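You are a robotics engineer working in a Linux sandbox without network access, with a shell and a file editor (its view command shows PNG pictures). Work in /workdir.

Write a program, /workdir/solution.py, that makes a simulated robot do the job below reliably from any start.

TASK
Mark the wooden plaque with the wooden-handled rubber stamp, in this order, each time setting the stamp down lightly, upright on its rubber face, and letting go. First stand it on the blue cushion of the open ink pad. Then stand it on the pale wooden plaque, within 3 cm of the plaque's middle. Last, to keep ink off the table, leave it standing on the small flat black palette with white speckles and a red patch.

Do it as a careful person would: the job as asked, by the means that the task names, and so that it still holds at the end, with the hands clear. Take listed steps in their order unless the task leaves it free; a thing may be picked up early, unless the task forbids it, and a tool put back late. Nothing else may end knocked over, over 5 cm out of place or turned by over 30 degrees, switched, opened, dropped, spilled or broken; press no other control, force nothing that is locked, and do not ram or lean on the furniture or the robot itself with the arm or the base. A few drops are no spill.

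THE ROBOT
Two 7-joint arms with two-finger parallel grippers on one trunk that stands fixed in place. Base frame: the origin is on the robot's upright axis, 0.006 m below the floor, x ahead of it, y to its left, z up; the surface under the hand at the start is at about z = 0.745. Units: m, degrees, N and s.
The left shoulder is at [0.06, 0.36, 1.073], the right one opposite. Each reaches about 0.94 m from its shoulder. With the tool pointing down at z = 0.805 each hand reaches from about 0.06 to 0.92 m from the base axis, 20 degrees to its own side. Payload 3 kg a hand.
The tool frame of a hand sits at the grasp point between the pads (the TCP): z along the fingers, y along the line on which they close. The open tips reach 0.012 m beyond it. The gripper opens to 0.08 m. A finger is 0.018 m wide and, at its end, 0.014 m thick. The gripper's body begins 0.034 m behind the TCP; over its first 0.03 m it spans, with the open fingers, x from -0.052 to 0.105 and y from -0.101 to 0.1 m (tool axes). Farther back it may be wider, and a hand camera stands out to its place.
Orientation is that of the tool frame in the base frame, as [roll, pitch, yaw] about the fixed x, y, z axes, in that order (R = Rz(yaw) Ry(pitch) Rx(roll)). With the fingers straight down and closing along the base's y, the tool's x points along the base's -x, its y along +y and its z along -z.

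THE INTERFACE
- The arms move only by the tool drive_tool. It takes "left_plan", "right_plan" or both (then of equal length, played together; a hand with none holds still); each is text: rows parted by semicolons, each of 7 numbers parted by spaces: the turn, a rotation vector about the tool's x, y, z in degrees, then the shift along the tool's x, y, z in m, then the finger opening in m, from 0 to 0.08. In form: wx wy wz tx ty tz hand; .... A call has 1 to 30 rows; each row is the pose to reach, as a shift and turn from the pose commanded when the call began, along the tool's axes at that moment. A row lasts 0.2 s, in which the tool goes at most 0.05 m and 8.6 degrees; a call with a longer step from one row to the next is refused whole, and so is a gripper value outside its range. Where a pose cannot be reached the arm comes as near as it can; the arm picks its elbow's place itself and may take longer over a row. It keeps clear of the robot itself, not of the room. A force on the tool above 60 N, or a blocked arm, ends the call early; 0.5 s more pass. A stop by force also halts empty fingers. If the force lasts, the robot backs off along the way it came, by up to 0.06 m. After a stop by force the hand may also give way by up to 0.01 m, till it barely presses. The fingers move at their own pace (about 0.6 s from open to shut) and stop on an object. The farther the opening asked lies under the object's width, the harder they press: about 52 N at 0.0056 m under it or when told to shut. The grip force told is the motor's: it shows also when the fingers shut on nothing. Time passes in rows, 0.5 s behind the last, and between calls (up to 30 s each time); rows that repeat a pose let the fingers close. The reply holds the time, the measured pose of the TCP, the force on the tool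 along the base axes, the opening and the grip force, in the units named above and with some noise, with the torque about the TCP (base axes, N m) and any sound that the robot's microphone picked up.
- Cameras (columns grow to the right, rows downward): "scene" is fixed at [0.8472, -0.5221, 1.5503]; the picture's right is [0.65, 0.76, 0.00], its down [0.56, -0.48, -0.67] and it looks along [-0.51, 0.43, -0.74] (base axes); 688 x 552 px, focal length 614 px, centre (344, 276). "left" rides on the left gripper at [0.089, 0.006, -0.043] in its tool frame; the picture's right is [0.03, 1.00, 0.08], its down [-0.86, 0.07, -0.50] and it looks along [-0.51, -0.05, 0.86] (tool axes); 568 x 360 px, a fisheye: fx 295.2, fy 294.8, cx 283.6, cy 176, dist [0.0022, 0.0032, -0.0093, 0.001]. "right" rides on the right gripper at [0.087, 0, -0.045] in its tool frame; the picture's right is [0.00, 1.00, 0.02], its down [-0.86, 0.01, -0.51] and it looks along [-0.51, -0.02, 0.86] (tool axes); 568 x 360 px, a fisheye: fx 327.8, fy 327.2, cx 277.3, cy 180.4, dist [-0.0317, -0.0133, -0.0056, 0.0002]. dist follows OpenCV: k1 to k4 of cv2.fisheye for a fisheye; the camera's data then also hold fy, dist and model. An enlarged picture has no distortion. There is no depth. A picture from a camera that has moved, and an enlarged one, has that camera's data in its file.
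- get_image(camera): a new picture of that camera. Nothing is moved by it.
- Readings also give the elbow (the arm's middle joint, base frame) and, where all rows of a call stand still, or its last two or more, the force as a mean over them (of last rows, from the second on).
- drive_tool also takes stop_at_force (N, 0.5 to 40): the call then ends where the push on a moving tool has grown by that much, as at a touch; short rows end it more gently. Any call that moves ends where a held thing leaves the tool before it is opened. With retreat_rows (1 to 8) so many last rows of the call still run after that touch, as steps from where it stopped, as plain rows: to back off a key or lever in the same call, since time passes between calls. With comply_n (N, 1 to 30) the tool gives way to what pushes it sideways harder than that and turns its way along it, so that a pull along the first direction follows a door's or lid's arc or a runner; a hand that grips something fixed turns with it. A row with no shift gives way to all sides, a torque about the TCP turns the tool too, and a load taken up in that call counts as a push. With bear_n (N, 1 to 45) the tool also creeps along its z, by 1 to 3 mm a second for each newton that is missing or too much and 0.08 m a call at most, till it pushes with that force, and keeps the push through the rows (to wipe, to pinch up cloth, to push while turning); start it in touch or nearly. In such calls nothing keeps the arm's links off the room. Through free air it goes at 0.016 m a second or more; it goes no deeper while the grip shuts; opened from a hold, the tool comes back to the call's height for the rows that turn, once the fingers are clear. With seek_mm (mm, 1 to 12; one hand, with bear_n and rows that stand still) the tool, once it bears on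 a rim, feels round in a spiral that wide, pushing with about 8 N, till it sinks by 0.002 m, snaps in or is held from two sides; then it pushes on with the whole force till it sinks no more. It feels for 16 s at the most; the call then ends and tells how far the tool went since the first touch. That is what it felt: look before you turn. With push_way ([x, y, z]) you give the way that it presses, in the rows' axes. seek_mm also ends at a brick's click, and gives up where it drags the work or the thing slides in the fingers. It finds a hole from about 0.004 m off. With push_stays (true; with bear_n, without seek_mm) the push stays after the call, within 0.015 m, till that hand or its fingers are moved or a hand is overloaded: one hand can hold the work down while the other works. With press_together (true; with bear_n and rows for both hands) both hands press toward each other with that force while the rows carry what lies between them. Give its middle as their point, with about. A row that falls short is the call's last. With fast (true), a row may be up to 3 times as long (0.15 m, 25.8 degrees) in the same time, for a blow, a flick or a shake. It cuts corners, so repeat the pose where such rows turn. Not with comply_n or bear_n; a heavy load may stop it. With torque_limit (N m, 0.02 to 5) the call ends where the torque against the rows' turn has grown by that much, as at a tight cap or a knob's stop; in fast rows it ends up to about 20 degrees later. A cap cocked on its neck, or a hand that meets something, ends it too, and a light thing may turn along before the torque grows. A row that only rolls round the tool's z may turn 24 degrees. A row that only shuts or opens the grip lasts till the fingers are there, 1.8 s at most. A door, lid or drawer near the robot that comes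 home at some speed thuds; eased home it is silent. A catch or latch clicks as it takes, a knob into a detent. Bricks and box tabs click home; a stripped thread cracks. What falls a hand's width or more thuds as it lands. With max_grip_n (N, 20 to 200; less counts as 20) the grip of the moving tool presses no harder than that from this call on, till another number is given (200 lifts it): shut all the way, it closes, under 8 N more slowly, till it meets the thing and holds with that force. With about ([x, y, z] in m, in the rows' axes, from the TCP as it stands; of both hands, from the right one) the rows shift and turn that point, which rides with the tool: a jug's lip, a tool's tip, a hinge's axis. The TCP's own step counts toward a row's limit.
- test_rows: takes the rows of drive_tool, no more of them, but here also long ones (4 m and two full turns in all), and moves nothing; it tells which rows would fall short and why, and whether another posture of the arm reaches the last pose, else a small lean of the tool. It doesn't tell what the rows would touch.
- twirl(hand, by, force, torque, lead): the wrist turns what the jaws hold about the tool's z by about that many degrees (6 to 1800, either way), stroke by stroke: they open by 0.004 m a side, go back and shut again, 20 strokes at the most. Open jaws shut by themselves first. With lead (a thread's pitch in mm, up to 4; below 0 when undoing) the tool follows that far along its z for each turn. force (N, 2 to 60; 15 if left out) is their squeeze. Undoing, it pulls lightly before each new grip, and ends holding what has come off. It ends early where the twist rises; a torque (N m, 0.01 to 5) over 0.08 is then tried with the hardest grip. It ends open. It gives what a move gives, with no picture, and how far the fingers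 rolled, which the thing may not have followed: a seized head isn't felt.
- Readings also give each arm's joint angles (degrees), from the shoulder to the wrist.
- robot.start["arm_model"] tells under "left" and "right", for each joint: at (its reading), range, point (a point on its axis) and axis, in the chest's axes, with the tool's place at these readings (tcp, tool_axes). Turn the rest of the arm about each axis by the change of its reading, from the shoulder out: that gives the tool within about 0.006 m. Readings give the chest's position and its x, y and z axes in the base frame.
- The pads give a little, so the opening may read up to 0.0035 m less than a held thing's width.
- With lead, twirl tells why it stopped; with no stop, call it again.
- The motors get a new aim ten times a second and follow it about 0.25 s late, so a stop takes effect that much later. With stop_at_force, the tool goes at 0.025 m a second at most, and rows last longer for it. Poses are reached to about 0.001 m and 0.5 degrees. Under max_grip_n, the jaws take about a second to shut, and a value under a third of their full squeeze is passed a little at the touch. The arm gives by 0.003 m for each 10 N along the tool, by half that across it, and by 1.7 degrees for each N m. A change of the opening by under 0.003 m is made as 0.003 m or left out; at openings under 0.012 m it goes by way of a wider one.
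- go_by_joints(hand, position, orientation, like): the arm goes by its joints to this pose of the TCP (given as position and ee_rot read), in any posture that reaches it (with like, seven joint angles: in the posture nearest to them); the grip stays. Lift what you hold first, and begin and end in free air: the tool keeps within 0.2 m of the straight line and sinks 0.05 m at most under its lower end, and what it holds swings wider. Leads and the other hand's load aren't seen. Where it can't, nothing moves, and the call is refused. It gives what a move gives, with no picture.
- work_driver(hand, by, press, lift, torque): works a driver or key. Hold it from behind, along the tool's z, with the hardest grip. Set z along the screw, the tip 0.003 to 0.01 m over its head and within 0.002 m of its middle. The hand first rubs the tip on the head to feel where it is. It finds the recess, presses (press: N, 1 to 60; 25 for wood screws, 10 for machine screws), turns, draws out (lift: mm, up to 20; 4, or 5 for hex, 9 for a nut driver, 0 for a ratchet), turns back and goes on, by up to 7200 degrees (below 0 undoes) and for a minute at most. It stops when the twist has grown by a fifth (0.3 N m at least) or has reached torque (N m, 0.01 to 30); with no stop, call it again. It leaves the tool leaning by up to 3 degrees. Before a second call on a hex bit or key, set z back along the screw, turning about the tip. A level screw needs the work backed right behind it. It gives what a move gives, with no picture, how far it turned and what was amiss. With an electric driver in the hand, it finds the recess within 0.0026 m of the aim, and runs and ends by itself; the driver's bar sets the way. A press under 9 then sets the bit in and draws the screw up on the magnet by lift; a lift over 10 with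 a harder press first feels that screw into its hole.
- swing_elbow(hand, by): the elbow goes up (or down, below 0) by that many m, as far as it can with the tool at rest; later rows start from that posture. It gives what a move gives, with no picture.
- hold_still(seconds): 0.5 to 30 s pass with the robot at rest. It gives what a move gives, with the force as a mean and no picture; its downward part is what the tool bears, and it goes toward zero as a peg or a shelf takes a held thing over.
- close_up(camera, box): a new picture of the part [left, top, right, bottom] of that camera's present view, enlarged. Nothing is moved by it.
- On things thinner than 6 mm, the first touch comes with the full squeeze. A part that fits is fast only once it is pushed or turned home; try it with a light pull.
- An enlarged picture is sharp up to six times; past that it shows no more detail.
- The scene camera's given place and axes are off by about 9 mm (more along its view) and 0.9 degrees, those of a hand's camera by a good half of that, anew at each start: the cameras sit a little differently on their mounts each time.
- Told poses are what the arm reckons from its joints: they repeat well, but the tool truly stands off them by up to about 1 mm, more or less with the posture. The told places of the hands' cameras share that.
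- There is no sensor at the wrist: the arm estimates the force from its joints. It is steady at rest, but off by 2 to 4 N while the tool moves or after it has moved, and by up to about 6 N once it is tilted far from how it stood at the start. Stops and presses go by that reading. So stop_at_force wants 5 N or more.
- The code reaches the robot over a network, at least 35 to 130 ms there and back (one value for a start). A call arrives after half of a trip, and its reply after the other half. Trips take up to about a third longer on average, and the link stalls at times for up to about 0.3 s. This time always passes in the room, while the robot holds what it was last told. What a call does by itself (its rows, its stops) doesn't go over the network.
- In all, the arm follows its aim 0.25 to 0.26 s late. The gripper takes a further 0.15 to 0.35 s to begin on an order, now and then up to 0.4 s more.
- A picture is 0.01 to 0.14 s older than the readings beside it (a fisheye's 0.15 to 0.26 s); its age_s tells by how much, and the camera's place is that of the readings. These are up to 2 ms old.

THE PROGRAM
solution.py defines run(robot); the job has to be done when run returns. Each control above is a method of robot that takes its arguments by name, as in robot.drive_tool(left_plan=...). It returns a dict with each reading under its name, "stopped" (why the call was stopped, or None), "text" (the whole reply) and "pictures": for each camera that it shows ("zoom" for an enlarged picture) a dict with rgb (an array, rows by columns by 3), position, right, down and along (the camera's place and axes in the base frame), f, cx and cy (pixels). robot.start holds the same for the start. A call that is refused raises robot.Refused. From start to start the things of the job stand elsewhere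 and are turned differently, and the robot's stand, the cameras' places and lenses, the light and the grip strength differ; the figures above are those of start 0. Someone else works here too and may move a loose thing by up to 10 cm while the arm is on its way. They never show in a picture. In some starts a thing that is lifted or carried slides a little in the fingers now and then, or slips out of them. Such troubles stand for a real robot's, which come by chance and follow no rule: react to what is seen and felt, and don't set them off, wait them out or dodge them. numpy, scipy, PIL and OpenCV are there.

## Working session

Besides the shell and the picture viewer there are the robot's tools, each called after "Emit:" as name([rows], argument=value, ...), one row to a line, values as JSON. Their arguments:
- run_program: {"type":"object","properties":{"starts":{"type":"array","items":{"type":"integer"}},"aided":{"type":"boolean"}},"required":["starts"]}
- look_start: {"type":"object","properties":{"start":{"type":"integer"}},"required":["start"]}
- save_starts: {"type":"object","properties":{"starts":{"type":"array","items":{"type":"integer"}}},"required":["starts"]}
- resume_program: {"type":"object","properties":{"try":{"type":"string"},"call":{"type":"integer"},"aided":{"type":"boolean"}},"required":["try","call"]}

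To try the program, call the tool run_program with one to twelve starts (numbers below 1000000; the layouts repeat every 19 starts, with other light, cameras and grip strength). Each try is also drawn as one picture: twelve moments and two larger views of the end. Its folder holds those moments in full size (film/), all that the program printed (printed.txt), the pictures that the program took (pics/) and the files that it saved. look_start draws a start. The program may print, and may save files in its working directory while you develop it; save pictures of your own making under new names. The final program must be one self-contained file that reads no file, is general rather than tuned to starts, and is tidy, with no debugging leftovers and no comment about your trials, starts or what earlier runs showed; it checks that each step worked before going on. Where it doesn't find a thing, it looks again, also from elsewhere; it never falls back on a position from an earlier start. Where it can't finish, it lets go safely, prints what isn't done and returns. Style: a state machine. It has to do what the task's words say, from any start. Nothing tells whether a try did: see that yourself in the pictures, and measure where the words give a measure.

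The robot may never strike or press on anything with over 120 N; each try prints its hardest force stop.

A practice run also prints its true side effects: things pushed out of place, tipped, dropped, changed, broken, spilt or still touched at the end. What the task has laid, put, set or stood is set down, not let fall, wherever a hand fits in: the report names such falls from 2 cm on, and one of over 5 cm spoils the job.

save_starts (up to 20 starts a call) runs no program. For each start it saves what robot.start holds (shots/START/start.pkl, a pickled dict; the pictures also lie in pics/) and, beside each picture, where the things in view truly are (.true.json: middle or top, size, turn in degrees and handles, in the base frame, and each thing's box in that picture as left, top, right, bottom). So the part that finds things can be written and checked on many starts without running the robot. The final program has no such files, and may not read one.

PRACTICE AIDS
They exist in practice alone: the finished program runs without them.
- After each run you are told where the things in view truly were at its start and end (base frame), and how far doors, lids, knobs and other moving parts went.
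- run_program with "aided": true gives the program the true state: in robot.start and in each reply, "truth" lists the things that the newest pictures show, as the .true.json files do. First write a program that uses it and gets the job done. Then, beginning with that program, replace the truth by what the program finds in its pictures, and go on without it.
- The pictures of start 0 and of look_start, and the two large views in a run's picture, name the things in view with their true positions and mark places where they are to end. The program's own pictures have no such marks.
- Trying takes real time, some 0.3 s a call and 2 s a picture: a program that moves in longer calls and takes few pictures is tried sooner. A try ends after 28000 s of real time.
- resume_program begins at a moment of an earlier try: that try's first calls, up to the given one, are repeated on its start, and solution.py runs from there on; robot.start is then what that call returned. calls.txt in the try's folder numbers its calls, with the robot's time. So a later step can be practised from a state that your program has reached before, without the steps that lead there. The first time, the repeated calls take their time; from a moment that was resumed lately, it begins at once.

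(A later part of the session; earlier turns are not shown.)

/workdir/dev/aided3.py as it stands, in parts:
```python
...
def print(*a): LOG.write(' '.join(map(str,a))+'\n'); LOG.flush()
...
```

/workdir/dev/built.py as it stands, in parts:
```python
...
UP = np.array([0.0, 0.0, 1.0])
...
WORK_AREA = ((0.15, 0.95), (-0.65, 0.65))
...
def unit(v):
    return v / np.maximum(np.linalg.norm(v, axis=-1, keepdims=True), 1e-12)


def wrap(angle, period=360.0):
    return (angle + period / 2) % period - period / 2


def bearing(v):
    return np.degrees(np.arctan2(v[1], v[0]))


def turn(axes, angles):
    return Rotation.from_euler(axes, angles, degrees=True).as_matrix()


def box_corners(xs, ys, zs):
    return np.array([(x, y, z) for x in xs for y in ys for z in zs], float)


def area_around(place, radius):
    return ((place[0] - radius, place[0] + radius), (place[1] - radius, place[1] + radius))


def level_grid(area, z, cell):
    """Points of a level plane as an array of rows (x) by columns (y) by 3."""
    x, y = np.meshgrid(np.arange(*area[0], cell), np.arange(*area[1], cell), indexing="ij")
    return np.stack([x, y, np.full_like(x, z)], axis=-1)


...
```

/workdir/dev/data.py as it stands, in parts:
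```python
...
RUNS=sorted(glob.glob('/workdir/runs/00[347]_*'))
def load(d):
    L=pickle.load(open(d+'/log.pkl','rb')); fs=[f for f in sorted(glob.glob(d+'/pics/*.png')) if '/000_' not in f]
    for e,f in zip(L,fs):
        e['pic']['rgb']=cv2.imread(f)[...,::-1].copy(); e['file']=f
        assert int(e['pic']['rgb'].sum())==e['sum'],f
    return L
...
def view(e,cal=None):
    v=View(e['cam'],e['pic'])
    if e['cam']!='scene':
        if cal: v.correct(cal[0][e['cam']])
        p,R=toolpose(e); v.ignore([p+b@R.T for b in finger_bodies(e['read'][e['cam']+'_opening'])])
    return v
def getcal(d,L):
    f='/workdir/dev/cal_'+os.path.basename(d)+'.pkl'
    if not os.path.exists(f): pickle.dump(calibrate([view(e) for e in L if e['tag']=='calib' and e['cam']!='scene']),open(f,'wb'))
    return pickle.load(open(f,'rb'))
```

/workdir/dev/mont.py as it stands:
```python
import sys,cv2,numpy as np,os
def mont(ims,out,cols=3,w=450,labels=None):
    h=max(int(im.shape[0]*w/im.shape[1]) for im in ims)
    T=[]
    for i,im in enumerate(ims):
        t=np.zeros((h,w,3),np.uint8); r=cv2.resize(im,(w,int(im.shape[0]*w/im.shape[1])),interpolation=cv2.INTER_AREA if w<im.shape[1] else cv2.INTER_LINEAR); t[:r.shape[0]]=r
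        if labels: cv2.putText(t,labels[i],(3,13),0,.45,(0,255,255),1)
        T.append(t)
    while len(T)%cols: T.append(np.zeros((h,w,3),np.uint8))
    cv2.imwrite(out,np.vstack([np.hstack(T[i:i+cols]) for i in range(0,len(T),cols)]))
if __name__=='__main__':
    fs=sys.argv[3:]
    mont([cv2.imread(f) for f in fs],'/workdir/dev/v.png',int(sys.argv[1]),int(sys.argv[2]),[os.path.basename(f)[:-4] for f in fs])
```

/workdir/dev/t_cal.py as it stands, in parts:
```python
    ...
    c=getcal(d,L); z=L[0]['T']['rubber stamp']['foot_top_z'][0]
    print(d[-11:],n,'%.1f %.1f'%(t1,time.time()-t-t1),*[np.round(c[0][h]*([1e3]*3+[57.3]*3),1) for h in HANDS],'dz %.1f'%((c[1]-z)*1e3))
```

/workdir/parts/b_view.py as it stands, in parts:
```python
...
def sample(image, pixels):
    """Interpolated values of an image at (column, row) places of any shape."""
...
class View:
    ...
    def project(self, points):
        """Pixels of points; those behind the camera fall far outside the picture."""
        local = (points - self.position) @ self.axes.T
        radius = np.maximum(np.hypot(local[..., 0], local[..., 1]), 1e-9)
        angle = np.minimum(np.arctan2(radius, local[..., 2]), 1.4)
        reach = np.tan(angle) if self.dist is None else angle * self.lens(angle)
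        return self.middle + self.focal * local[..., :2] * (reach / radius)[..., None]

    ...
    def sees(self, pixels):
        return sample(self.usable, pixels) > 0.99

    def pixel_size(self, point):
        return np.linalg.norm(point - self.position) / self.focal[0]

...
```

View /workdir/dev/v.png

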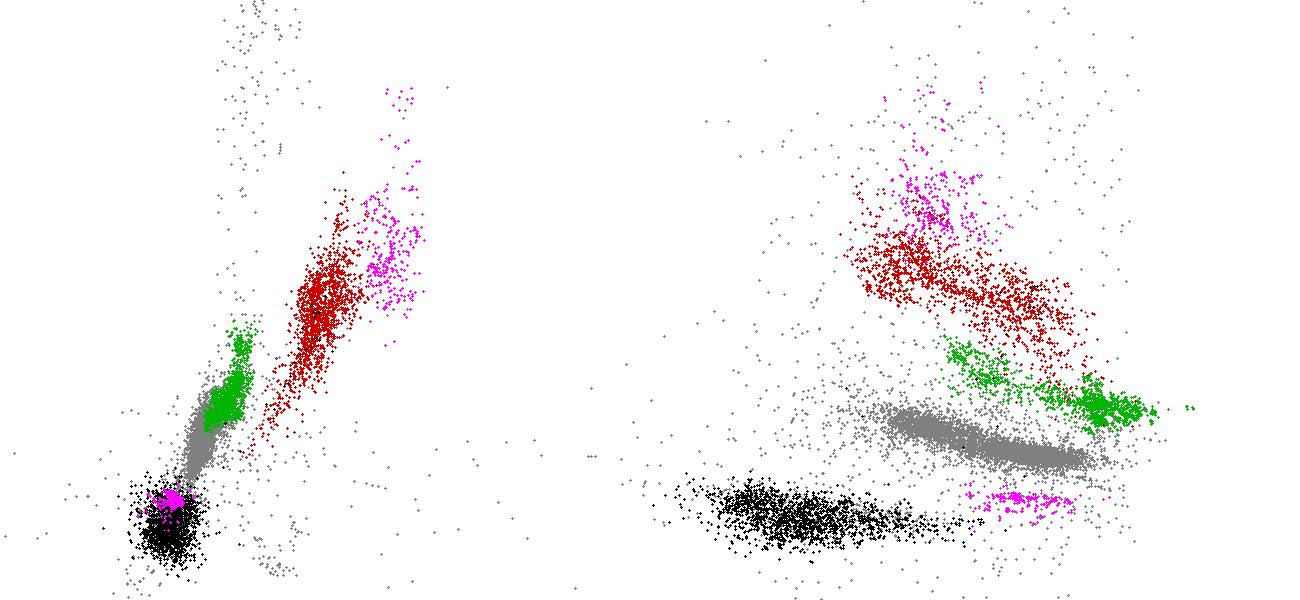

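```bash
cd /workdir; cat > dev/t_prof.py <<'EOF'
from data import *
ims=[]
for d,idx in(('004_start2',-1),('004_start2',-2),('007_start18',-2),('007_start22',-2),('007_start16',-2),('007_start47',-3)):
    d='/workdir/runs/'+d; L=load(d); cal=getcal(d,L); e=L[idx]; v=view(e,cal); st=e['T']['rubber stamp']
    c=np.array(st['centre']); a=unit(st['handles'][0]-c); x=turn('z',st['yaw'])[:,0]; a2=np.cross(x,UP); a=a2*np.sign(a2@a)
    s,t=np.meshgrid(np.arange(-.04,.04,.0002),np.arange(.085,-.005,-.0002))
    P=c+(t[...,None]-.039)*a+s[...,None]*x
    im=sample(e['pic']['rgb'].astype(np.float32),v.project(P))[...,::-1].clip(0,255).astype(np.uint8).copy()
    for k in range(0,81,10): cv2.line(im,(0,425-5*k),(400,425-5*k),(255,255,255),1)
    for k in range(-30,31,10): cv2.line(im,(200+5*k,0),(200+5*k,450),(255,255,255),1)
    ims.append(im)
mont(ims,'dev/v.png',3,400)
EOF
python dev/t_prof.py
```

```text
(no output)
```

View /workdir/dev/v.png

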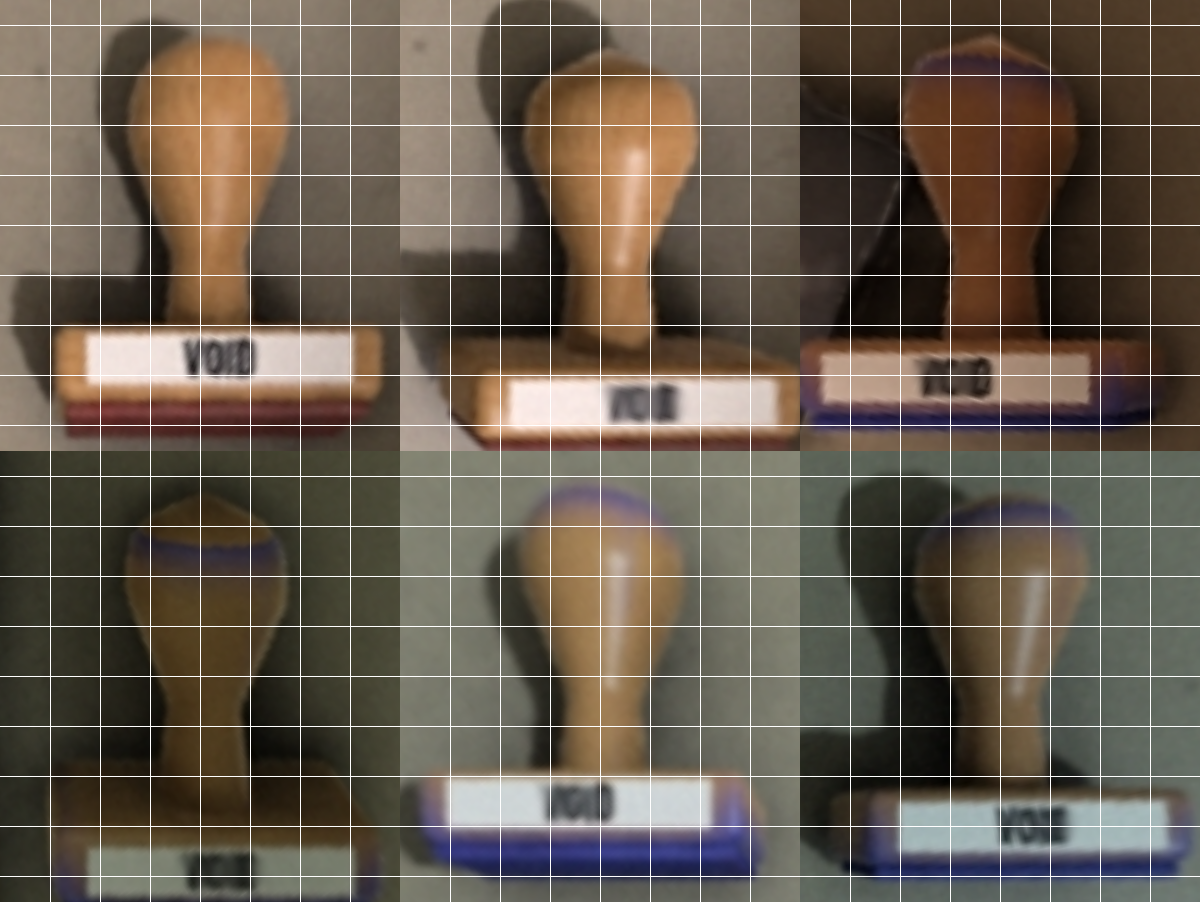

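```bash
cd /workdir; cat > parts/c_find.py <<'EOF'
# ---------------------------------------------------------------- colours

def log_colour(rgb):
    """Redness, yellowness and lightness."""
    red, green, blue = np.moveaxis(np.log(rgb + 4), -1, 0)
    return np.stack([red - green, green - blue, green], axis=-1)


def table_colour(views, table_z):
    """The bare table's colour in one camera's views; all colours are judged against it."""
    points = level_grid(((0.42, 0.75), (-0.45, 0.33)), table_z, 0.01).reshape(-1, 3)
    seen = []
    for view in views:
        pixels = view.project(points)
        seen.append(sample(view.rgb, pixels)[view.sees(pixels)])
    return np.median(log_colour(np.vstack(seen)), axis=0)


def colour_maps(rgb, table):
    """How well each pixel (0 to 1) suits each colour that matters."""
    def ramp(value, none, full):
        return np.clip((value - none) / (full - none), 0, 1)

    red, yellow, light = np.moveaxis(log_colour(rgb) - table, -1, 0)
    warm = red + yellow + 0.17 * light
    ruddy = ramp(red - 0.2 * yellow, 0.05, 0.14)
    bright_red = ramp(red - 0.5 * yellow, 0.22, 0.36)
    return {
        "stamp": ruddy,
        "brown wood": ruddy * ramp(yellow, -0.1, 0.05) * ramp(red, 0.46, 0.36),
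        "pale wood": ramp(warm, 0.07, 0.17) * ramp(red - 0.2 * yellow, 0.14, 0.09) * ramp(yellow, 0.6, 0.45),
        "white": ramp(red + yellow, -0.05, -0.12) * ramp(light, -0.4, -0.1) * ramp(yellow, -0.45, -0.3),
        "blue": ramp(red + yellow, -0.45, -0.85) * ramp(yellow, -0.25, -0.45),
        "black": np.maximum(ramp(warm, -0.1, -0.26), bright_red),
        "red": bright_red,
        "yellow": ramp(yellow - red, 0.4, 0.6),
        "teal": ramp(red, -0.25, -0.45) * ramp(yellow, -0.42, -0.3),
    }


# ---------------------------------------------------------------- shapes

@dataclass(frozen=True)
class Pose:
    """A frame: a thing's has its origin under its middle and x along its long side."""
    position: np.ndarray
    axes: np.ndarray

    def place(self, points):
        return self.position + points @ self.axes.T

    def __matmul__(self, other):
        return Pose(self.place(other.position), self.axes @ other.axes)

    def inverse(self):
        return Pose(-self.position @ self.axes, self.axes.T)

    def moved(self, shift, spin, pivot):
        """Shifted, and turned by a rotation vector about one of its own points."""
        axes = Rotation.from_rotvec(spin).as_matrix() @ self.axes
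        return Pose(self.place(pivot) + shift - axes @ pivot, axes)

    @property
    def yaw(self):
        return bearing(self.axes[:, 0])

    @property
    def lean(self):
        return np.degrees(np.arccos(np.clip(self.axes[2, 2], -1, 1)))


@dataclass(frozen=True)
class Slab:
    """A flat rectangular thing that the stamp is to stand on."""
    name: str
    colour: str
    length: float
    width: float
    bottom: float
    top: float

    @cached_property
    def bodies(self):
        return [box_corners((-self.length / 2, self.length / 2), (-self.width / 2, self.width / 2),
                            (self.bottom, self.top))]


def lathe(profile):
    angles = np.linspace(0, 2 * np.pi, 18, endpoint=False)
    return np.array([(r * np.cos(a), r * np.sin(a), z) for z, r in profile for a in angles])


PAD = Slab("ink pad", "blue", 0.096, 0.058, 0.012, 0.014)
PLAQUE = Slab("plaque", "pale wood", 0.120, 0.084, 0.0, 0.016)
PALETTE = Slab("palette", "black", 0.098, 0.075, 0.0, 0.0095)
STATIONS = (PAD, PLAQUE, PALETTE)

KNOB = np.array([0.0, 0.0, 0.061])
FACE = box_corners((-0.029, 0.029), (-0.014, 0.014), (0.0,))
STAMP = [box_corners((-0.0305, 0.0305), (-0.0155, 0.0155), (0.004, 0.0185)),
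         lathe([(0.019, 0.0085), (0.033, 0.0073)]),
         lathe([(0.033, 0.0073), (0.048, 0.0125), (0.060, 0.0158), (0.067, 0.015), (0.073, 0.011), (0.078, 0.001)])]

SLIDING = np.eye(6)[[0, 1, 5]]
FREE = np.eye(6)


# ---------------------------------------------------------------- fitting

def outline(view, bodies, pose):
    """Usable points on the thing's outline in a view, in its own frame, and their outward normals."""
    corners = [view.project(pose.place(body)).astype(np.float32) for body in bodies]
    hulls = [cv2.convexHull(c, returnPoints=False)[:, 0] for c in corners]
    points, normals = [], []
    for index, (body, hull) in enumerate(zip(bodies, hulls)):
        loop = np.append(hull, hull[0])
        run = np.append(0, np.cumsum(np.linalg.norm(np.diff(corners[index][loop], axis=0), axis=1)))
        stops = np.arange(0.5, run[-1] - 0.1, max(2.0, 0.003 / view.pixel_size(pose.position)))
        here, ahead = (np.stack([np.interp(s, run, axis) for axis in body[loop].T], axis=-1)
                       for s in (stops, stops + 0.1))
        pixels = view.project(pose.place(here))
        tangents = unit(view.project(pose.place(ahead)) - pixels)
        others = [c[h] for i, (c, h) in enumerate(zip(corners, hulls)) if i != index]
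        for point, pixel, tangent in zip(here, pixels, tangents):
            if all(cv2.pointPolygonTest(other, tuple(pixel), True) < -1 for other in others):
                points.append(point)
                normals.append((tangent[1], -tangent[0]))
    return np.reshape(points, (-1, 3)), np.reshape(normals, (-1, 2))


@dataclass
class Edges:
    """Where a colour ends in a view, looked for across a thing's expected outline."""
    view: View
    points: np.ndarray
    normals: np.ndarray
    pixels: np.ndarray
    contrast: np.ndarray

    def gaps(self, pose):
        across = ((self.view.project(pose.place(self.points)) - self.pixels) * self.normals).sum(1)
        return across * self.view.pixel_size(pose.position)


def find_edges(views, bodies, colour, pose, reach):
    found = []
    for view in views:
        points, normals = outline(view, bodies, pose)
        if len(points) == 0:
            continue
        step = max(0.5, 0.0005 / view.pixel_size(pose.position))
        count = int(reach / view.pixel_size(pose.position) / step) + 8
        offsets = (np.arange(-count, count) + 0.5) * step
        lines = view.project(pose.place(points))[:, None] + offsets[:, None] * normals[:, None]
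        keep = view.sees(lines).all(1)
        if colour == "stamp":
            # White may be the stamp's own label, so it tells nothing about the outline.
            keep &= sample(view.colours["white"], lines)[:, :count].max(1) < 0.5
        if not keep.any():
            continue
        total = np.pad(np.cumsum(sample(view.colours[colour], lines[keep]), axis=1), ((0, 0), (1, 0)))
        contrast = (2 * total[:, 6:-6] - total[:, :-12] - total[:, 12:]) / 6
        shifts = np.arange(6 - count, count - 5)
        best = np.argmax(contrast - 0.15 * abs(shifts) / count, axis=1)
        pixels = lines[keep].mean(1) + (shifts[best] * step)[:, None] * normals[keep]
        found.append(Edges(view, points[keep], normals[keep], pixels, contrast[np.arange(len(best)), best]))
    return found


def fit(views, bodies, colour, pose, freedoms, pivot=np.zeros(3)):
    """Move a shape along the given freedoms onto the colour's edges.

    Returns its pose and the share of its outline that the pictures bear out.
    """
    def moved(start, amounts):
        motion = amounts @ freedoms
        return start.moved(motion[:3] * 0.01, motion[3:] * 0.25, pivot)

    def residuals(amounts, start, edges):
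        now = moved(start, amounts)
        return np.concatenate([e.gaps(now)[e.contrast > 0.35] / 0.001 for e in edges] + [amounts])

    for reach in (0.010, 0.007, 0.004, 0.003):
        edges = find_edges(views, bodies, colour, pose, reach)
        solved = least_squares(residuals, np.zeros(len(freedoms)), args=(pose, edges),
                               loss="cauchy", f_scale=reach * 300, max_nfev=8)
        pose = moved(pose, solved.x)
    agreed = [(e.contrast > 0.35) & (abs(e.gaps(pose)) < 0.003) for e in edges]
    return pose, sum(map(np.sum, agreed)) / max(sum(map(len, agreed)), 20)


def plan_view(views, colour, grid):
    """The colour on a level grid, merged over the views, and where it is seen at all."""
    total, weights = np.zeros((2, *grid.shape[:2]), np.float32)
    for view in views:
        pixels = view.project(grid)
        steepness = unit(view.position - grid)[..., 2]
        weight = view.sees(pixels) * (steepness > 0.25) * steepness ** 4
        total += weight * sample(view.colours[colour], pixels)
        weights += weight
    return total / np.maximum(weights, 1e-9), (weights > 0).astype(np.float32)


def peaks(score, count, apart, least):
    score = score.copy()
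    for _ in range(count):
        row, column = np.unravel_index(np.argmax(score), score.shape)
        if score[row, column] < least:
            return
        yield row, column
        cv2.circle(score, (int(column), int(row)), apart, least - 1, -1)


def best_views(views, point, count=4):
    seeing = [view for view in views if view.sees(view.project(point + 0.02 * box_corners(*[(-1, 1)] * 3))).mean() > 0.3]
    return sorted(seeing, key=lambda view: view.pixel_size(point))[:count]


def looks_like_palette(views, pose, pad):
    """The red patch tells the palette from the ink pad's dark lid; where it may be hidden, the place does."""
    cells = pose.place(box_corners((-0.036, 0.036), (-0.028, 0.028), (PALETTE.top,)))
    seen = np.array([view.sees(view.project(cells)) for view in views])
    red = np.array([sample(view.colours["red"], view.project(cells)) for view in views])
    if (red * seen).max() > 0.5:
        return True
    return not seen.any(0).all() and pad is not None and np.linalg.norm(pose.position - pad.position) > 0.095


def find_slab(views, slab, table_z, area=WORK_AREA, pad=None):
    """The slab's pose, or None."""
    cell = 0.003
    grid = level_grid(area, table_z + slab.top, cell)
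    plan, seen = plan_view(views, slab.colour, grid)
    around = level_grid(area_around((cell / 2, cell / 2), 29.5 * cell), 0, cell)
    yaws = np.arange(0, 180, 7.5)
    scores = []
    for yaw in yaws:
        local = abs(around @ turn("z", yaw))
        outside = np.maximum(local[..., 0] - slab.length / 2, local[..., 1] - slab.width / 2)
        inner = (outside < 0).astype(np.float32)
        ring = ((outside > 0.004) & (outside < 0.014)).astype(np.float32)
        score = (cv2.filter2D(plan, -1, 2 * inner - 1.5 * ring, borderType=cv2.BORDER_CONSTANT)
                 - cv2.filter2D(seen, -1, inner, borderType=cv2.BORDER_CONSTANT))
        scores.append(score / inner.sum())
    scores = np.array(scores)
    found, best = None, 0.0
    for row, column in peaks(scores.max(0), 3, 16, 0.2):
        near = best_views(views, grid[row, column]) or views
        guess = Pose(grid[row, column] - slab.top * UP, turn("z", yaws[scores[:, row, column].argmax()]))
        pose, support = fit(near, slab.bodies, slab.colour, guess, SLIDING)
        DBG.append((slab.name, pose.position, scores[:, row, column].max(), support))
        merit = support + scores[:, row, column].max()
        if support > 0.6 and merit > best and (slab is not PALETTE or looks_like_palette(near, pose, pad)):
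            found, best = pose, merit
    return found


def stamp_overlaps(views, poses):
    """For poses near one another: how well the stamp's silhouette and its colour coincide (0 to 1)."""
    middle = np.mean([pose.place(KNOB / 2) for pose in poses], axis=0)
    shared, joined = np.zeros((2, len(poses)))
    for view in views:
        scale = 0.002 / view.pixel_size(middle)
        corner = view.project(middle) - 36 * scale
        pixels = corner + scale * np.moveaxis(np.indices((72, 72))[::-1], 0, -1)
        counted = view.sees(pixels) * (1 - sample(view.colours["white"], pixels))
        colour = sample(view.colours["stamp"], pixels) * counted
        drawn = [((view.project(np.array([pose.place(body) for pose in poses])) - corner) / scale * 16).astype(np.int32)
                 for body in STAMP]
        for index in range(len(poses)):
            mask = np.zeros((72, 72), np.float32)
            for body in drawn:
                cv2.fillConvexPoly(mask, cv2.convexHull(body[index]), 1, shift=4)
            shared[index] += np.vdot(mask, colour)
            joined[index] += np.vdot(mask, counted - colour) + colour.sum()
    return shared / np.maximum(joined, 1)


def fit_stamp(views, guesses, freedoms):
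    """Refine the likeliest guess; returns the pose, the outline's support and the overlap."""
    guess = guesses[np.argmax(stamp_overlaps(views, guesses))]
    pose, support = fit(views, STAMP, "stamp", guess, freedoms, KNOB)
    return pose, support, stamp_overlaps(views, [pose])[0]


def find_stamp(views, table_z, area=WORK_AREA):
    """The pose of the stamp, standing or lying, from two views or more; or None."""
    grid = level_grid(area, table_z + 0.03, 0.004)
    plan, _ = plan_view(views, "brown wood", grid)
    ways_to_rest = [(np.eye(3), 0.0305, range(0, 180, 15)),
                    (turn("x", 90), 0.016, range(0, 360, 20)),
                    (turn("y", 108), 0.025, range(0, 360, 20))]
    shifts = box_corners((-0.009, 0, 0.009), (-0.009, 0, 0.009), (0, 0.014))
    found, best = None, 0.0
    for row, column in peaks(cv2.GaussianBlur(plan, (0, 0), 5), 4, 12, 0.12):
        near = best_views(views, grid[row, column])
        if len(near) < 2:
            continue
        for axes, height, yaws in ways_to_rest:
            middle = np.append(grid[row, column, :2], table_z + height)
            turned = [turn("z", yaw) @ axes for yaw in yaws]
            guesses = [Pose(middle + shift - t @ KNOB / 2, t) for t in turned for shift in shifts]
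            pose, support, overlap = fit_stamp(near, guesses, FREE)
            foot = min(pose.place(body)[:, 2].min() for body in STAMP + [FACE]) - table_z
            DBG.append(("stamp", pose.position, overlap, support, foot, pose.lean))
            if support > 0.55 and -0.008 < foot < 0.03 and support + overlap > best:
                found, best = pose, support + overlap
    return found


DBG = []
EOF
cat >> dev/data.py <<'EOF'
def setup(d):
    L=load(d); cal=getcal(d,L); z=cal[1]
    for e in L: e['v']=view(e,cal)
    for c in('left','right','scene'):
        tc=table_colour([e['v'] for e in L if e['cam']==c and e['tag'] in('calib','survey')],z)
        for e in L:
            if e['cam']==c: e['v'].colours=colour_maps(e['v'].rgb,tc)
    return L,z
NM={PAD:'ink pad_top',PLAQUE:'wooden plaque',PALETTE:'black paint palette'}
def slaberr(s,p,T):
    if p is None: return None
    t=T[NM[s]]; return np.round([np.linalg.norm(p.position[:2]-t.get('top',t.get('centre'))[:2])*1e3,wrap(p.yaw-t['yaw']-(90 if s is PALETTE else 0),180)],1)
def stamperr(p,T):
    if p is None: return None
    t=T['rubber stamp']; return np.round([*((p.place(KNOB)-t['handles'][0])*1e3),np.linalg.norm(p.place(np.array([0,0,.039]))-t['centre'])*1e3,wrap(p.yaw-t['yaw'],180),p.lean-t['tilt']],1)
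def draw(v,items,colour=None):
    im=v.picture['rgb'][...,::-1].copy()
    if colour: im=(np.dstack([v.colours[colour]]*3)*255).astype(np.uint8); im[...,0]=np.maximum(im[...,0],v.colours['white']*160)
    im[v.usable<.5]//=2
    for bodies,p in items:
        if p is None: continue
        for u in v.project(p.place(outline(v,bodies,p)[0])): cv2.circle(im,(int(u[0]*16),int(u[1]*16)),14,(0,255,0),-1,cv2.LINE_AA,4)
    return im
EOF
cat > dev/t_surv.py <<'EOF'
from data import *
import time
for d in RUNS:
    L,z=setup(d); vs=[e['v'] for e in L if e['tag'] in('calib','park') and e['cam']!='scene']; T=[e for e in L if e['tag']=='park'][-1]['T']; t=time.time(); o=[]
    for s in STATIONS:
        S.DBG.clear(); o+=[slaberr(s,find_slab(vs,s,z),T),' '.join('%.2f/%.2f'%x[2:] for x in S.DBG),'|']
    t1=time.time(); S.DBG.clear(); p=find_stamp(vs,z)
    print(d[-11:].replace('start',''),*o,stamperr(p,T),' '.join('%.2f/%.2f'%x[2:4] for x in sorted(S.DBG,key=lambda x:-x[2]-x[3])[:3]),'%.1f %.1f'%(t1-t,time.time()-t1))
EOF
rm dev/cal_*.pkl; python dev/t_surv.py
```

```text
003_12 [4.8 0.7] 0.92/0.66 | [3.  0.8] 0.89/0.98 | [4.4 0.4] 0.86/0.61 0.64/0.51 0.63/0.35 | [ 0.6  0.  -0.7  1.5  5.8  2. ] 0.81/0.86 0.67/0.58 0.68/0.53 1.3 1.2
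/003_3 None 0.95/0.53 | [ 1.  -0.2] 0.93/0.99 | [ 2.6 -0.7] 0.85/0.63 0.69/0.39 0.68/0.51 | [-0.1  1.6 -0.5  1.7 -1.6  0.6] 0.81/0.84 0.69/0.58 0.60/0.57 1.3 1.2
/003_5 None 0.94/0.56 | [ 1.4 -0.2] 0.86/0.98 | [ 3.3 -0.4] 0.70/0.39 0.67/0.64 0.62/0.50 | [ 1.3 -0.5 -2.6  3.2 -0.3  1.4] 0.72/0.74 0.71/0.60 0.63/0.48 1.2 1.2
/004_0 None 0.97/0.56 | [5.7 0.2] 0.83/0.80 | [3.7 0.1] 0.75/0.63 0.66/0.38 0.65/0.34 | [0.9 0.4 0.3 2.1 1.4 2.8] 0.78/0.81 0.64/0.56 0.59/0.47 1.2 1.1
/004_1 None 0.93/0.55 | [0.8 0.1] 0.90/0.98 | [2.1 0.2] 0.89/0.84 0.60/0.55 0.59/0.36 | [-0.5  0.5 -0.2  0.6  0.7  2.8] 0.86/0.89 0.68/0.53 0.50/0.49 1.2 1.3
004_10 None 0.93/0.56 | [ 1.1 -0.3] 0.86/0.99 | [ 0.4 -0.7] 0.89/0.94 0.65/0.57 0.64/0.48 | [ 0.5  0.9 -0.9  1.4 -1.2  0.2] 0.90/1.00 0.71/0.55 0.53/0.44 1.2 1.0
004_11 None 0.95/0.53 | [ 2.1 -0.2] 0.90/0.98 | [ 1.1 -0.3] 0.87/0.88 0.65/0.50 0.62/0.36 | [ 0.2 -1.3  0.   1.1  0.2  1.1] 0.88/0.98 0.62/0.57 0.65/0.54 1.3 1.2
004_13 None 0.94/0.55 | [ 1.9 -0.3] 0.90/0.97 | [0.5 0.8] 0.91/0.98 0.67/0.51 0.65/0.49 | [-0.2  0.7 -2.5  2.9 -0.9  3.4] 0.85/0.79 0.62/0.57 0.64/0.55 1.2 1.2
004_14 [ 5.4 -0.2] 0.90/0.65 | [ 2.3 -0.1] 0.86/0.97 | [4.2 0.5] 0.87/0.68 0.68/0.63 0.67/0.53 | [ 1.1  1.2 -1.4  3.4  0.3  3.8] 0.75/0.85 0.58/0.42 0.42/0.58 1.3 1.0
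/004_2 [ 4.2 -0.6] 0.92/0.66 | [ 1.9 -0.1] 0.84/0.94 | [ 1.2 -0. ] 0.85/0.80 0.67/0.61 0.67/0.49 | [ 2.  -1.4 -0.9  3.   0.5  0.4] 0.86/0.96 0.69/0.60 0.72/0.56 1.3 1.1
/004_4 None 0.94/0.51 | [0.2 0.1] 0.91/0.98 | [ 0.6 -0. ] 0.85/0.79 0.66/0.44 0.65/0.37 | [-0.4  0.2 -1.9  2.   0.9  0.5] 0.85/0.88 0.65/0.46 0.62/0.44 1.2 0.8
/004_6 [3.2 0.2] 0.90/0.71 | [0.9 0.4] 0.91/0.98 | None 0.82/0.55 0.64/0.50 0.61/0.55 | [ 0.3  0.4 -0.6  1.  -0.2  1. ] 0.87/0.95 0.68/0.50 0.61/0.50 1.2 1.2
/004_7 None 0.95/0.51 | [1.4 0.3] 0.94/1.00 | [2.8 0.1] 0.82/0.72 0.65/0.52 0.63/0.46 | [ 1.  -0.2  0.   1.6 -0.7  1.6] 0.83/0.94 0.66/0.52 0.55/0.43 1.3 1.1
/004_8 None 0.94/0.54 | [1.9 0.4] 0.88/0.96 | None 0.83/0.57 0.65/0.51 0.63/0.61 | [-0.2  0.9 -0.2  1.2  0.4  1.1] 0.81/0.96 0.62/0.66 0.66/0.61 1.2 1.3
/004_9 [4.  0.9] 0.95/0.76 | [1.  0.5] 0.89/1.00 | None 0.78/0.51 0.67/0.33 0.65/0.56 | [-1.3 -0.5 -2.6  2.6 -1.5  2.4] 0.81/0.91 0.72/0.67 0.37/0.70 1.3 1.0
/007_0 None 0.97/0.57 | [6.6 0.3] 0.82/0.79 | [4.  0.1] 0.75/0.62 0.66/0.30 0.65/0.33 | [ 0.8 -0.2 -0.   2.   0.3  3.2] 0.78/0.81 0.64/0.59 0.59/0.58 1.3 1.3
007_15 [ 4.4 -0.3] 0.84/0.90 | [ 1.6 -0.4] 0.87/0.99 | [ 1.8 -0.7] 0.88/0.77 0.64/0.57 0.61/0.45 | [-0.5  0.5 -2.5  2.5 -0.7  2.4] 0.78/0.84 0.65/0.56 0.58/0.53 1.2 1.1
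007_16 None 0.92/0.55 | [ 2.9 -0. ] 0.91/0.98 | [ 1.1 -0.1] 0.90/0.92 0.64/0.67 0.59/0.52 | [ 0.5 -2.4 -2.2  3.3 -1.3  1. ] 0.82/0.87 0.66/0.48 0.36/0.61 1.3 1.3
007_17 [ 5.4 -0.2] 0.95/0.71 | [1.7 0.1] 0.79/0.98 | [ 0.8 -0.3] 0.87/0.96 0.63/0.60 0.62/0.48 | [ 1.4 -1.1 -0.   1.8 -0.7  0.3] 0.90/1.00 0.74/0.57 0.67/0.57 1.3 1.0
007_18 None 0.97/0.56 | [1.8 0.7] 0.84/0.99 | None 0.75/0.52 0.70/0.46 0.68/0.53 | [ 0.8  0.7  1.1  1.4 -0.3  1.5] 0.90/0.97 0.67/0.58 0.66/0.53 1.3 1.2
007_22 None 0.96/0.53 | [1.2 0.2] 0.88/0.96 | None 0.81/0.52 0.67/0.49 0.67/0.48 | [ 1.3  0.  -1.5  2.1 -0.7  0.6] 0.85/0.90 0.62/0.45 0.51/0.50 1.3 1.3
007_24 None 0.94/0.53 | [ 1.9 -0. ] 0.89/0.99 | [ 2.  -0.1] 0.69/0.70 0.69/0.37 0.63/0.42 | [ 2.3 -0.3 -1.9  3.5  0.8  2.1] 0.74/0.74 0.63/0.46 0.56/0.51 1.3 1.1
007_31 None 0.90/0.58 | [0.6 0.3] 0.90/0.96 | [ 4.3 -0. ] 0.81/0.61 0.65/0.54 0.62/0.35 | [-0.4  0.   0.7  1.   4.4  2.3] 0.84/0.84 0.64/0.57 0.65/0.52 1.2 1.2
007_47 [3.8 0.5] 0.93/0.67 | [1.4 0.2] 0.91/0.99 | None 0.80/0.55 0.63/0.30 0.63/0.52 | [-0.7  1.5 -0.3  1.4  0.2  1.6] 0.89/0.96 0.76/0.63 0.60/0.49 1.3 1.2
/007_6 [3.2 0.4] 0.90/0.87 | [0.9 0. ] 0.91/0.97 | None 0.82/0.53 0.64/0.50 0.61/0.55 | [ 0.1  0.3 -0.8  1.  -0.2  1.1] 0.87/0.96 0.62/0.49 0.63/0.40 1.2 1.3
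```

```bash
cd /workdir && ls . parts dev runs | head -120 && cat parts/a_head.py parts/b_view.py
```

```text
.:
dev
parts
pics
runs
shots
solution.py
start0

dev:
aided1.py
aided2.py
aided3.py
base.py
built.py
cal_003_start12.pkl
cal_003_start3.pkl
cal_003_start5.pkl
cal_004_start0.pkl
cal_004_start1.pkl
cal_004_start10.pkl
cal_004_start11.pkl
cal_004_start13.pkl
cal_004_start14.pkl
cal_004_start2.pkl
cal_004_start4.pkl
cal_004_start6.pkl
cal_004_start7.pkl
cal_004_start8.pkl
cal_004_start9.pkl
cal_007_start0.pkl
cal_007_start15.pkl
cal_007_start16.pkl
cal_007_start17.pkl
cal_007_start18.pkl
cal_007_start22.pkl
cal_007_start24.pkl
cal_007_start31.pkl
cal_007_start47.pkl
cal_007_start6.pkl
common.py
data.py
m0.png
m1.png
m2.png
m3.png
m4.png
mont.py
sum.sh
t_cal.py
t_col.py
t_prof.py
t_surv.py
v.png

parts:
a_head.py
b_view.py
c_find.py

runs:
002_start3
003_start12
003_start3
003_start5
004_start0
004_start1
004_start10
004_start11
004_start13
004_start14
004_start2
004_start4
004_start6
004_start7
004_start8
004_start9
005_start10
005_start2
006_start2
007_start0
007_start15
007_start16
007_start17
007_start18
007_start22
007_start24
007_start31
007_start47
007_start6
"""Stand the rubber stamp on the ink pad, then on the plaque, then on the palette.

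The hand cameras are calibrated on the marks of the table top, the things are found
by fitting their shapes to the pictures, and a state machine (Job) does the work.
Lengths are in m, angles in degrees and places in the base frame.
"""
from dataclasses import dataclass, replace
from enum import Enum, auto
from functools import cached_property

import cv2
import numpy as np
from scipy.optimize import least_squares
from scipy.spatial.transform import Rotation

HANDS = ("left", "right")
UP = np.array([0.0, 0.0, 1.0])
ROUGH_TABLE_Z = 0.74
WORK_AREA = ((0.15, 0.95), (-0.65, 0.65))


# ---------------------------------------------------------------- geometry

def unit(v):
    return v / np.maximum(np.linalg.norm(v, axis=-1, keepdims=True), 1e-12)


def wrap(angle, period=360.0):
    return (angle + period / 2) % period - period / 2


def bearing(v):
    return np.degrees(np.arctan2(v[1], v[0]))


def turn(axes, angles):
    return Rotation.from_euler(axes, angles, degrees=True).as_matrix()


def box_corners(xs, ys, zs):
    return np.array([(x, y, z) for x in xs for y in ys for z in zs], float)


def area_around(place, radius):
    return ((place[0] - radius, place[0] + radius), (place[1] - radius, place[1] + radius))


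def level_grid(area, z, cell):
    """Points of a level plane as an array of rows (x) by columns (y) by 3."""
    x, y = np.meshgrid(np.arange(*area[0], cell), np.arange(*area[1], cell), indexing="ij")
    return np.stack([x, y, np.full_like(x, z)], axis=-1)


# ---------------------------------------------------------------- pictures

def sample(image, pixels):
    """Interpolated values of an image at (column, row) places of any shape."""
    flat = pixels.reshape(-1, 2).astype(np.float32)
    padded = np.pad(flat, ((0, -len(flat) % 1024), (0, 0))).reshape(-1, 1024, 2)
    values = cv2.remap(image, padded, None, cv2.INTER_LINEAR)
    values = values.reshape(-1, *image.shape[2:])[:len(flat)]
    return values.reshape(pixels.shape[:-1] + image.shape[2:])


class View:
    """A picture, the camera that took it and which of its pixels can be used."""

    def __init__(self, camera, picture):
        self.camera = camera
        self.picture = picture
        self.rgb = cv2.GaussianBlur(picture["rgb"].astype(np.float32), (0, 0), 0.7)
        self.focal = np.array([picture["f"], picture.get("fy", picture["f"])])
        self.middle = np.array([picture["cx"], picture["cy"]])
        self.dist = picture["dist"] if picture.get("model") == "fisheye" else None
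        self.usable = np.zeros(self.rgb.shape[:2], np.float32)
        self.usable[2:-2, 2:-2] = 1
        if self.dist is not None:
            rows, columns = np.indices(self.usable.shape)
            off_axis = np.hypot(columns - self.middle[0], rows - self.middle[1]) / self.focal[0]
            self.usable[off_axis > 1.02] = 0
        self.correct(np.zeros(6))

    def correct(self, fix):
        """Apply a shift and a turn (radians), both in the camera's axes, to its told pose."""
        told = np.array([self.picture[axis] for axis in ("right", "down", "along")])
        self.position = self.picture["position"] + fix[:3] @ told
        self.axes = Rotation.from_rotvec(fix[3:]).as_matrix() @ told

    def lens(self, angle):
        return 1 + sum(k * angle ** (2 * i + 2) for i, k in enumerate(self.dist))

    def project(self, points):
        """Pixels of points; those behind the camera fall far outside the picture."""
        local = (points - self.position) @ self.axes.T
        radius = np.maximum(np.hypot(local[..., 0], local[..., 1]), 1e-9)
        angle = np.minimum(np.arctan2(radius, local[..., 2]), 1.4)
        reach = np.tan(angle) if self.dist is None else angle * self.lens(angle)
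        return self.middle + self.focal * local[..., :2] * (reach / radius)[..., None]

    def local_rays(self, pixels):
        """Unit directions of pixels in the camera's axes."""
        flat = (pixels - self.middle) / self.focal
        angle = reach = np.linalg.norm(flat, axis=-1, keepdims=True)
        for _ in range(6):
            angle = np.arctan(reach) if self.dist is None else reach / self.lens(angle)
        return np.concatenate([unit(flat) * np.sin(angle), np.cos(angle)], axis=-1)

    def sees(self, pixels):
        return sample(self.usable, pixels) > 0.99

    def pixel_size(self, point):
        return np.linalg.norm(point - self.position) / self.focal[0]

    def silhouette(self, bodies):
        """Mask of convex bodies, each given by points on it."""
        mask = np.zeros(self.usable.shape, np.uint8)
        for body in bodies:
            hull = cv2.convexHull(np.round(self.project(body) * 16).astype(np.int32))
            cv2.fillConvexPoly(mask, hull, 1, shift=4)
        return mask

    def ignore(self, bodies):
        self.usable = self.usable * (cv2.dilate(self.silhouette(bodies), np.ones((9, 9))) == 0)


def finger_bodies(opening):
    """The two fingers as convex bodies in the tool frame."""
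    tip = box_corners((-0.010, 0.010), (0.0, 0.015), (0.012, -0.012))
    root = box_corners((-0.014, 0.014), (0.015, 0.045), (-0.036,))
    finger = np.vstack([tip, root]) + (0, opening / 2, 0)
    return [finger, finger * (1, -1, 1)]


# ---------------------------------------------------------------- calibration

def match_marks(views):
    """Rays (marks by views by 3, camera axes; zero where unseen) to marks on the table."""
    cell, half, slack = 0.0015, 9, 20
    grid = level_grid(WORK_AREA, ROUGH_TABLE_Z, cell)
    plans, masks = [], []
    for view in views:
        pixels = view.project(grid)
        plan = np.log(sample(view.rgb, pixels) + 20)
        plans.append(cv2.GaussianBlur(plan, (0, 0), 0.8) - cv2.GaussianBlur(plan, (0, 0), 5))
        steep = unit(view.position - grid)[..., 2] > 0.55
        mask = cv2.erode((view.sees(pixels) & steep).astype(np.uint8), np.ones((2 * half + 5,) * 2))
        border = half + slack
        masks.append(np.pad(mask[border:-border, border:-border], border))

    def patch(index, row, column, size):
        return plans[index][row - size:row + size + 1, column - size:column + size + 1]

    def peak_offset(before, at, after):
        return 0.5 * (before - after) / min(before - 2 * at + after, -1e-6)

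    marks = []
    for first, plan in enumerate(plans):
        corners = cv2.goodFeaturesToTrack(plan[..., 0], 120, 0.002, 10, mask=masks[first], blockSize=7)
        for column, row in [] if corners is None else corners[:, 0].astype(int):
            rays = np.zeros((len(views), 3))
            for other, view in enumerate(views):
                if not masks[other][row, column]:
                    continue
                fit = cv2.matchTemplate(patch(other, row, column, half + slack),
                                        patch(first, row, column, half), cv2.TM_CCOEFF_NORMED)
                _, best, _, (c, r) = cv2.minMaxLoc(fit)
                if best > 0.85 and 0 < r < 2 * slack and 0 < c < 2 * slack:
                    shift = (r - slack + peak_offset(*fit[r - 1:r + 2, c]),
                             c - slack + peak_offset(*fit[r, c - 1:c + 2]), 0)
                    rays[other] = unit(view.axes @ (grid[row, column] + cell * np.array(shift) - view.position))
            if np.count_nonzero(rays[:, 2]) >= 3:
                marks.append(rays)
    return np.array(marks).reshape(-1, len(views), 3)


def calibrate(views):
    """Corrections of the hand cameras' mounts and the table's height, or None."""
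    marks = match_marks(views)
    expected = np.tile([0.004, 0.004, 0.008] + [0.008] * 3, len(HANDS))

    def triangulate(scaled):
        fixes = dict(zip(HANDS, (scaled * expected).reshape(-1, 6)))
        for view in views:
            view.correct(fixes[view.camera])
        origins = np.array([view.position for view in views])
        rays = np.einsum("mvi,vij->mvj", marks, [view.axes for view in views])
        seen = marks[..., 2] != 0
        across = (np.eye(3) - rays[..., None] * rays[..., None, :]) * seen[..., None, None]
        pulls = np.einsum("mvij,vj->mi", across, origins)
        points = np.linalg.solve(across.sum(1) + 1e-9 * np.eye(3), pulls[..., None])[..., 0]
        return fixes, points, np.einsum("mvij,mvj->mvi", across, points[:, None] - origins)

    def residuals(scaled):
        return np.concatenate([triangulate(scaled)[2].ravel() / 0.0005, scaled])

    scaled = np.zeros(len(expected))
    for tolerance in (0.002, 0.001, 0.001):
        if len(marks) < 40:
            return None
        scaled = least_squares(residuals, scaled, loss="soft_l1", max_nfev=25).x
        marks = marks[np.linalg.norm(triangulate(scaled)[2], axis=-1).max(1) < tolerance]
    fixes, points, _ = triangulate(scaled)
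    heights = np.sort(points[abs(points[:, 2] - ROUGH_TABLE_Z) < 0.03, 2])
    if len(heights) < 30:
        return None
    support = (abs(heights[:, None] - heights) < 0.0015).sum(1)
    table = heights[np.argmax(support >= 0.5 * support.max())]
    for _ in range(4):
        table = np.median(heights[abs(heights - table) < 0.002])
    return fixes, float(table)
```

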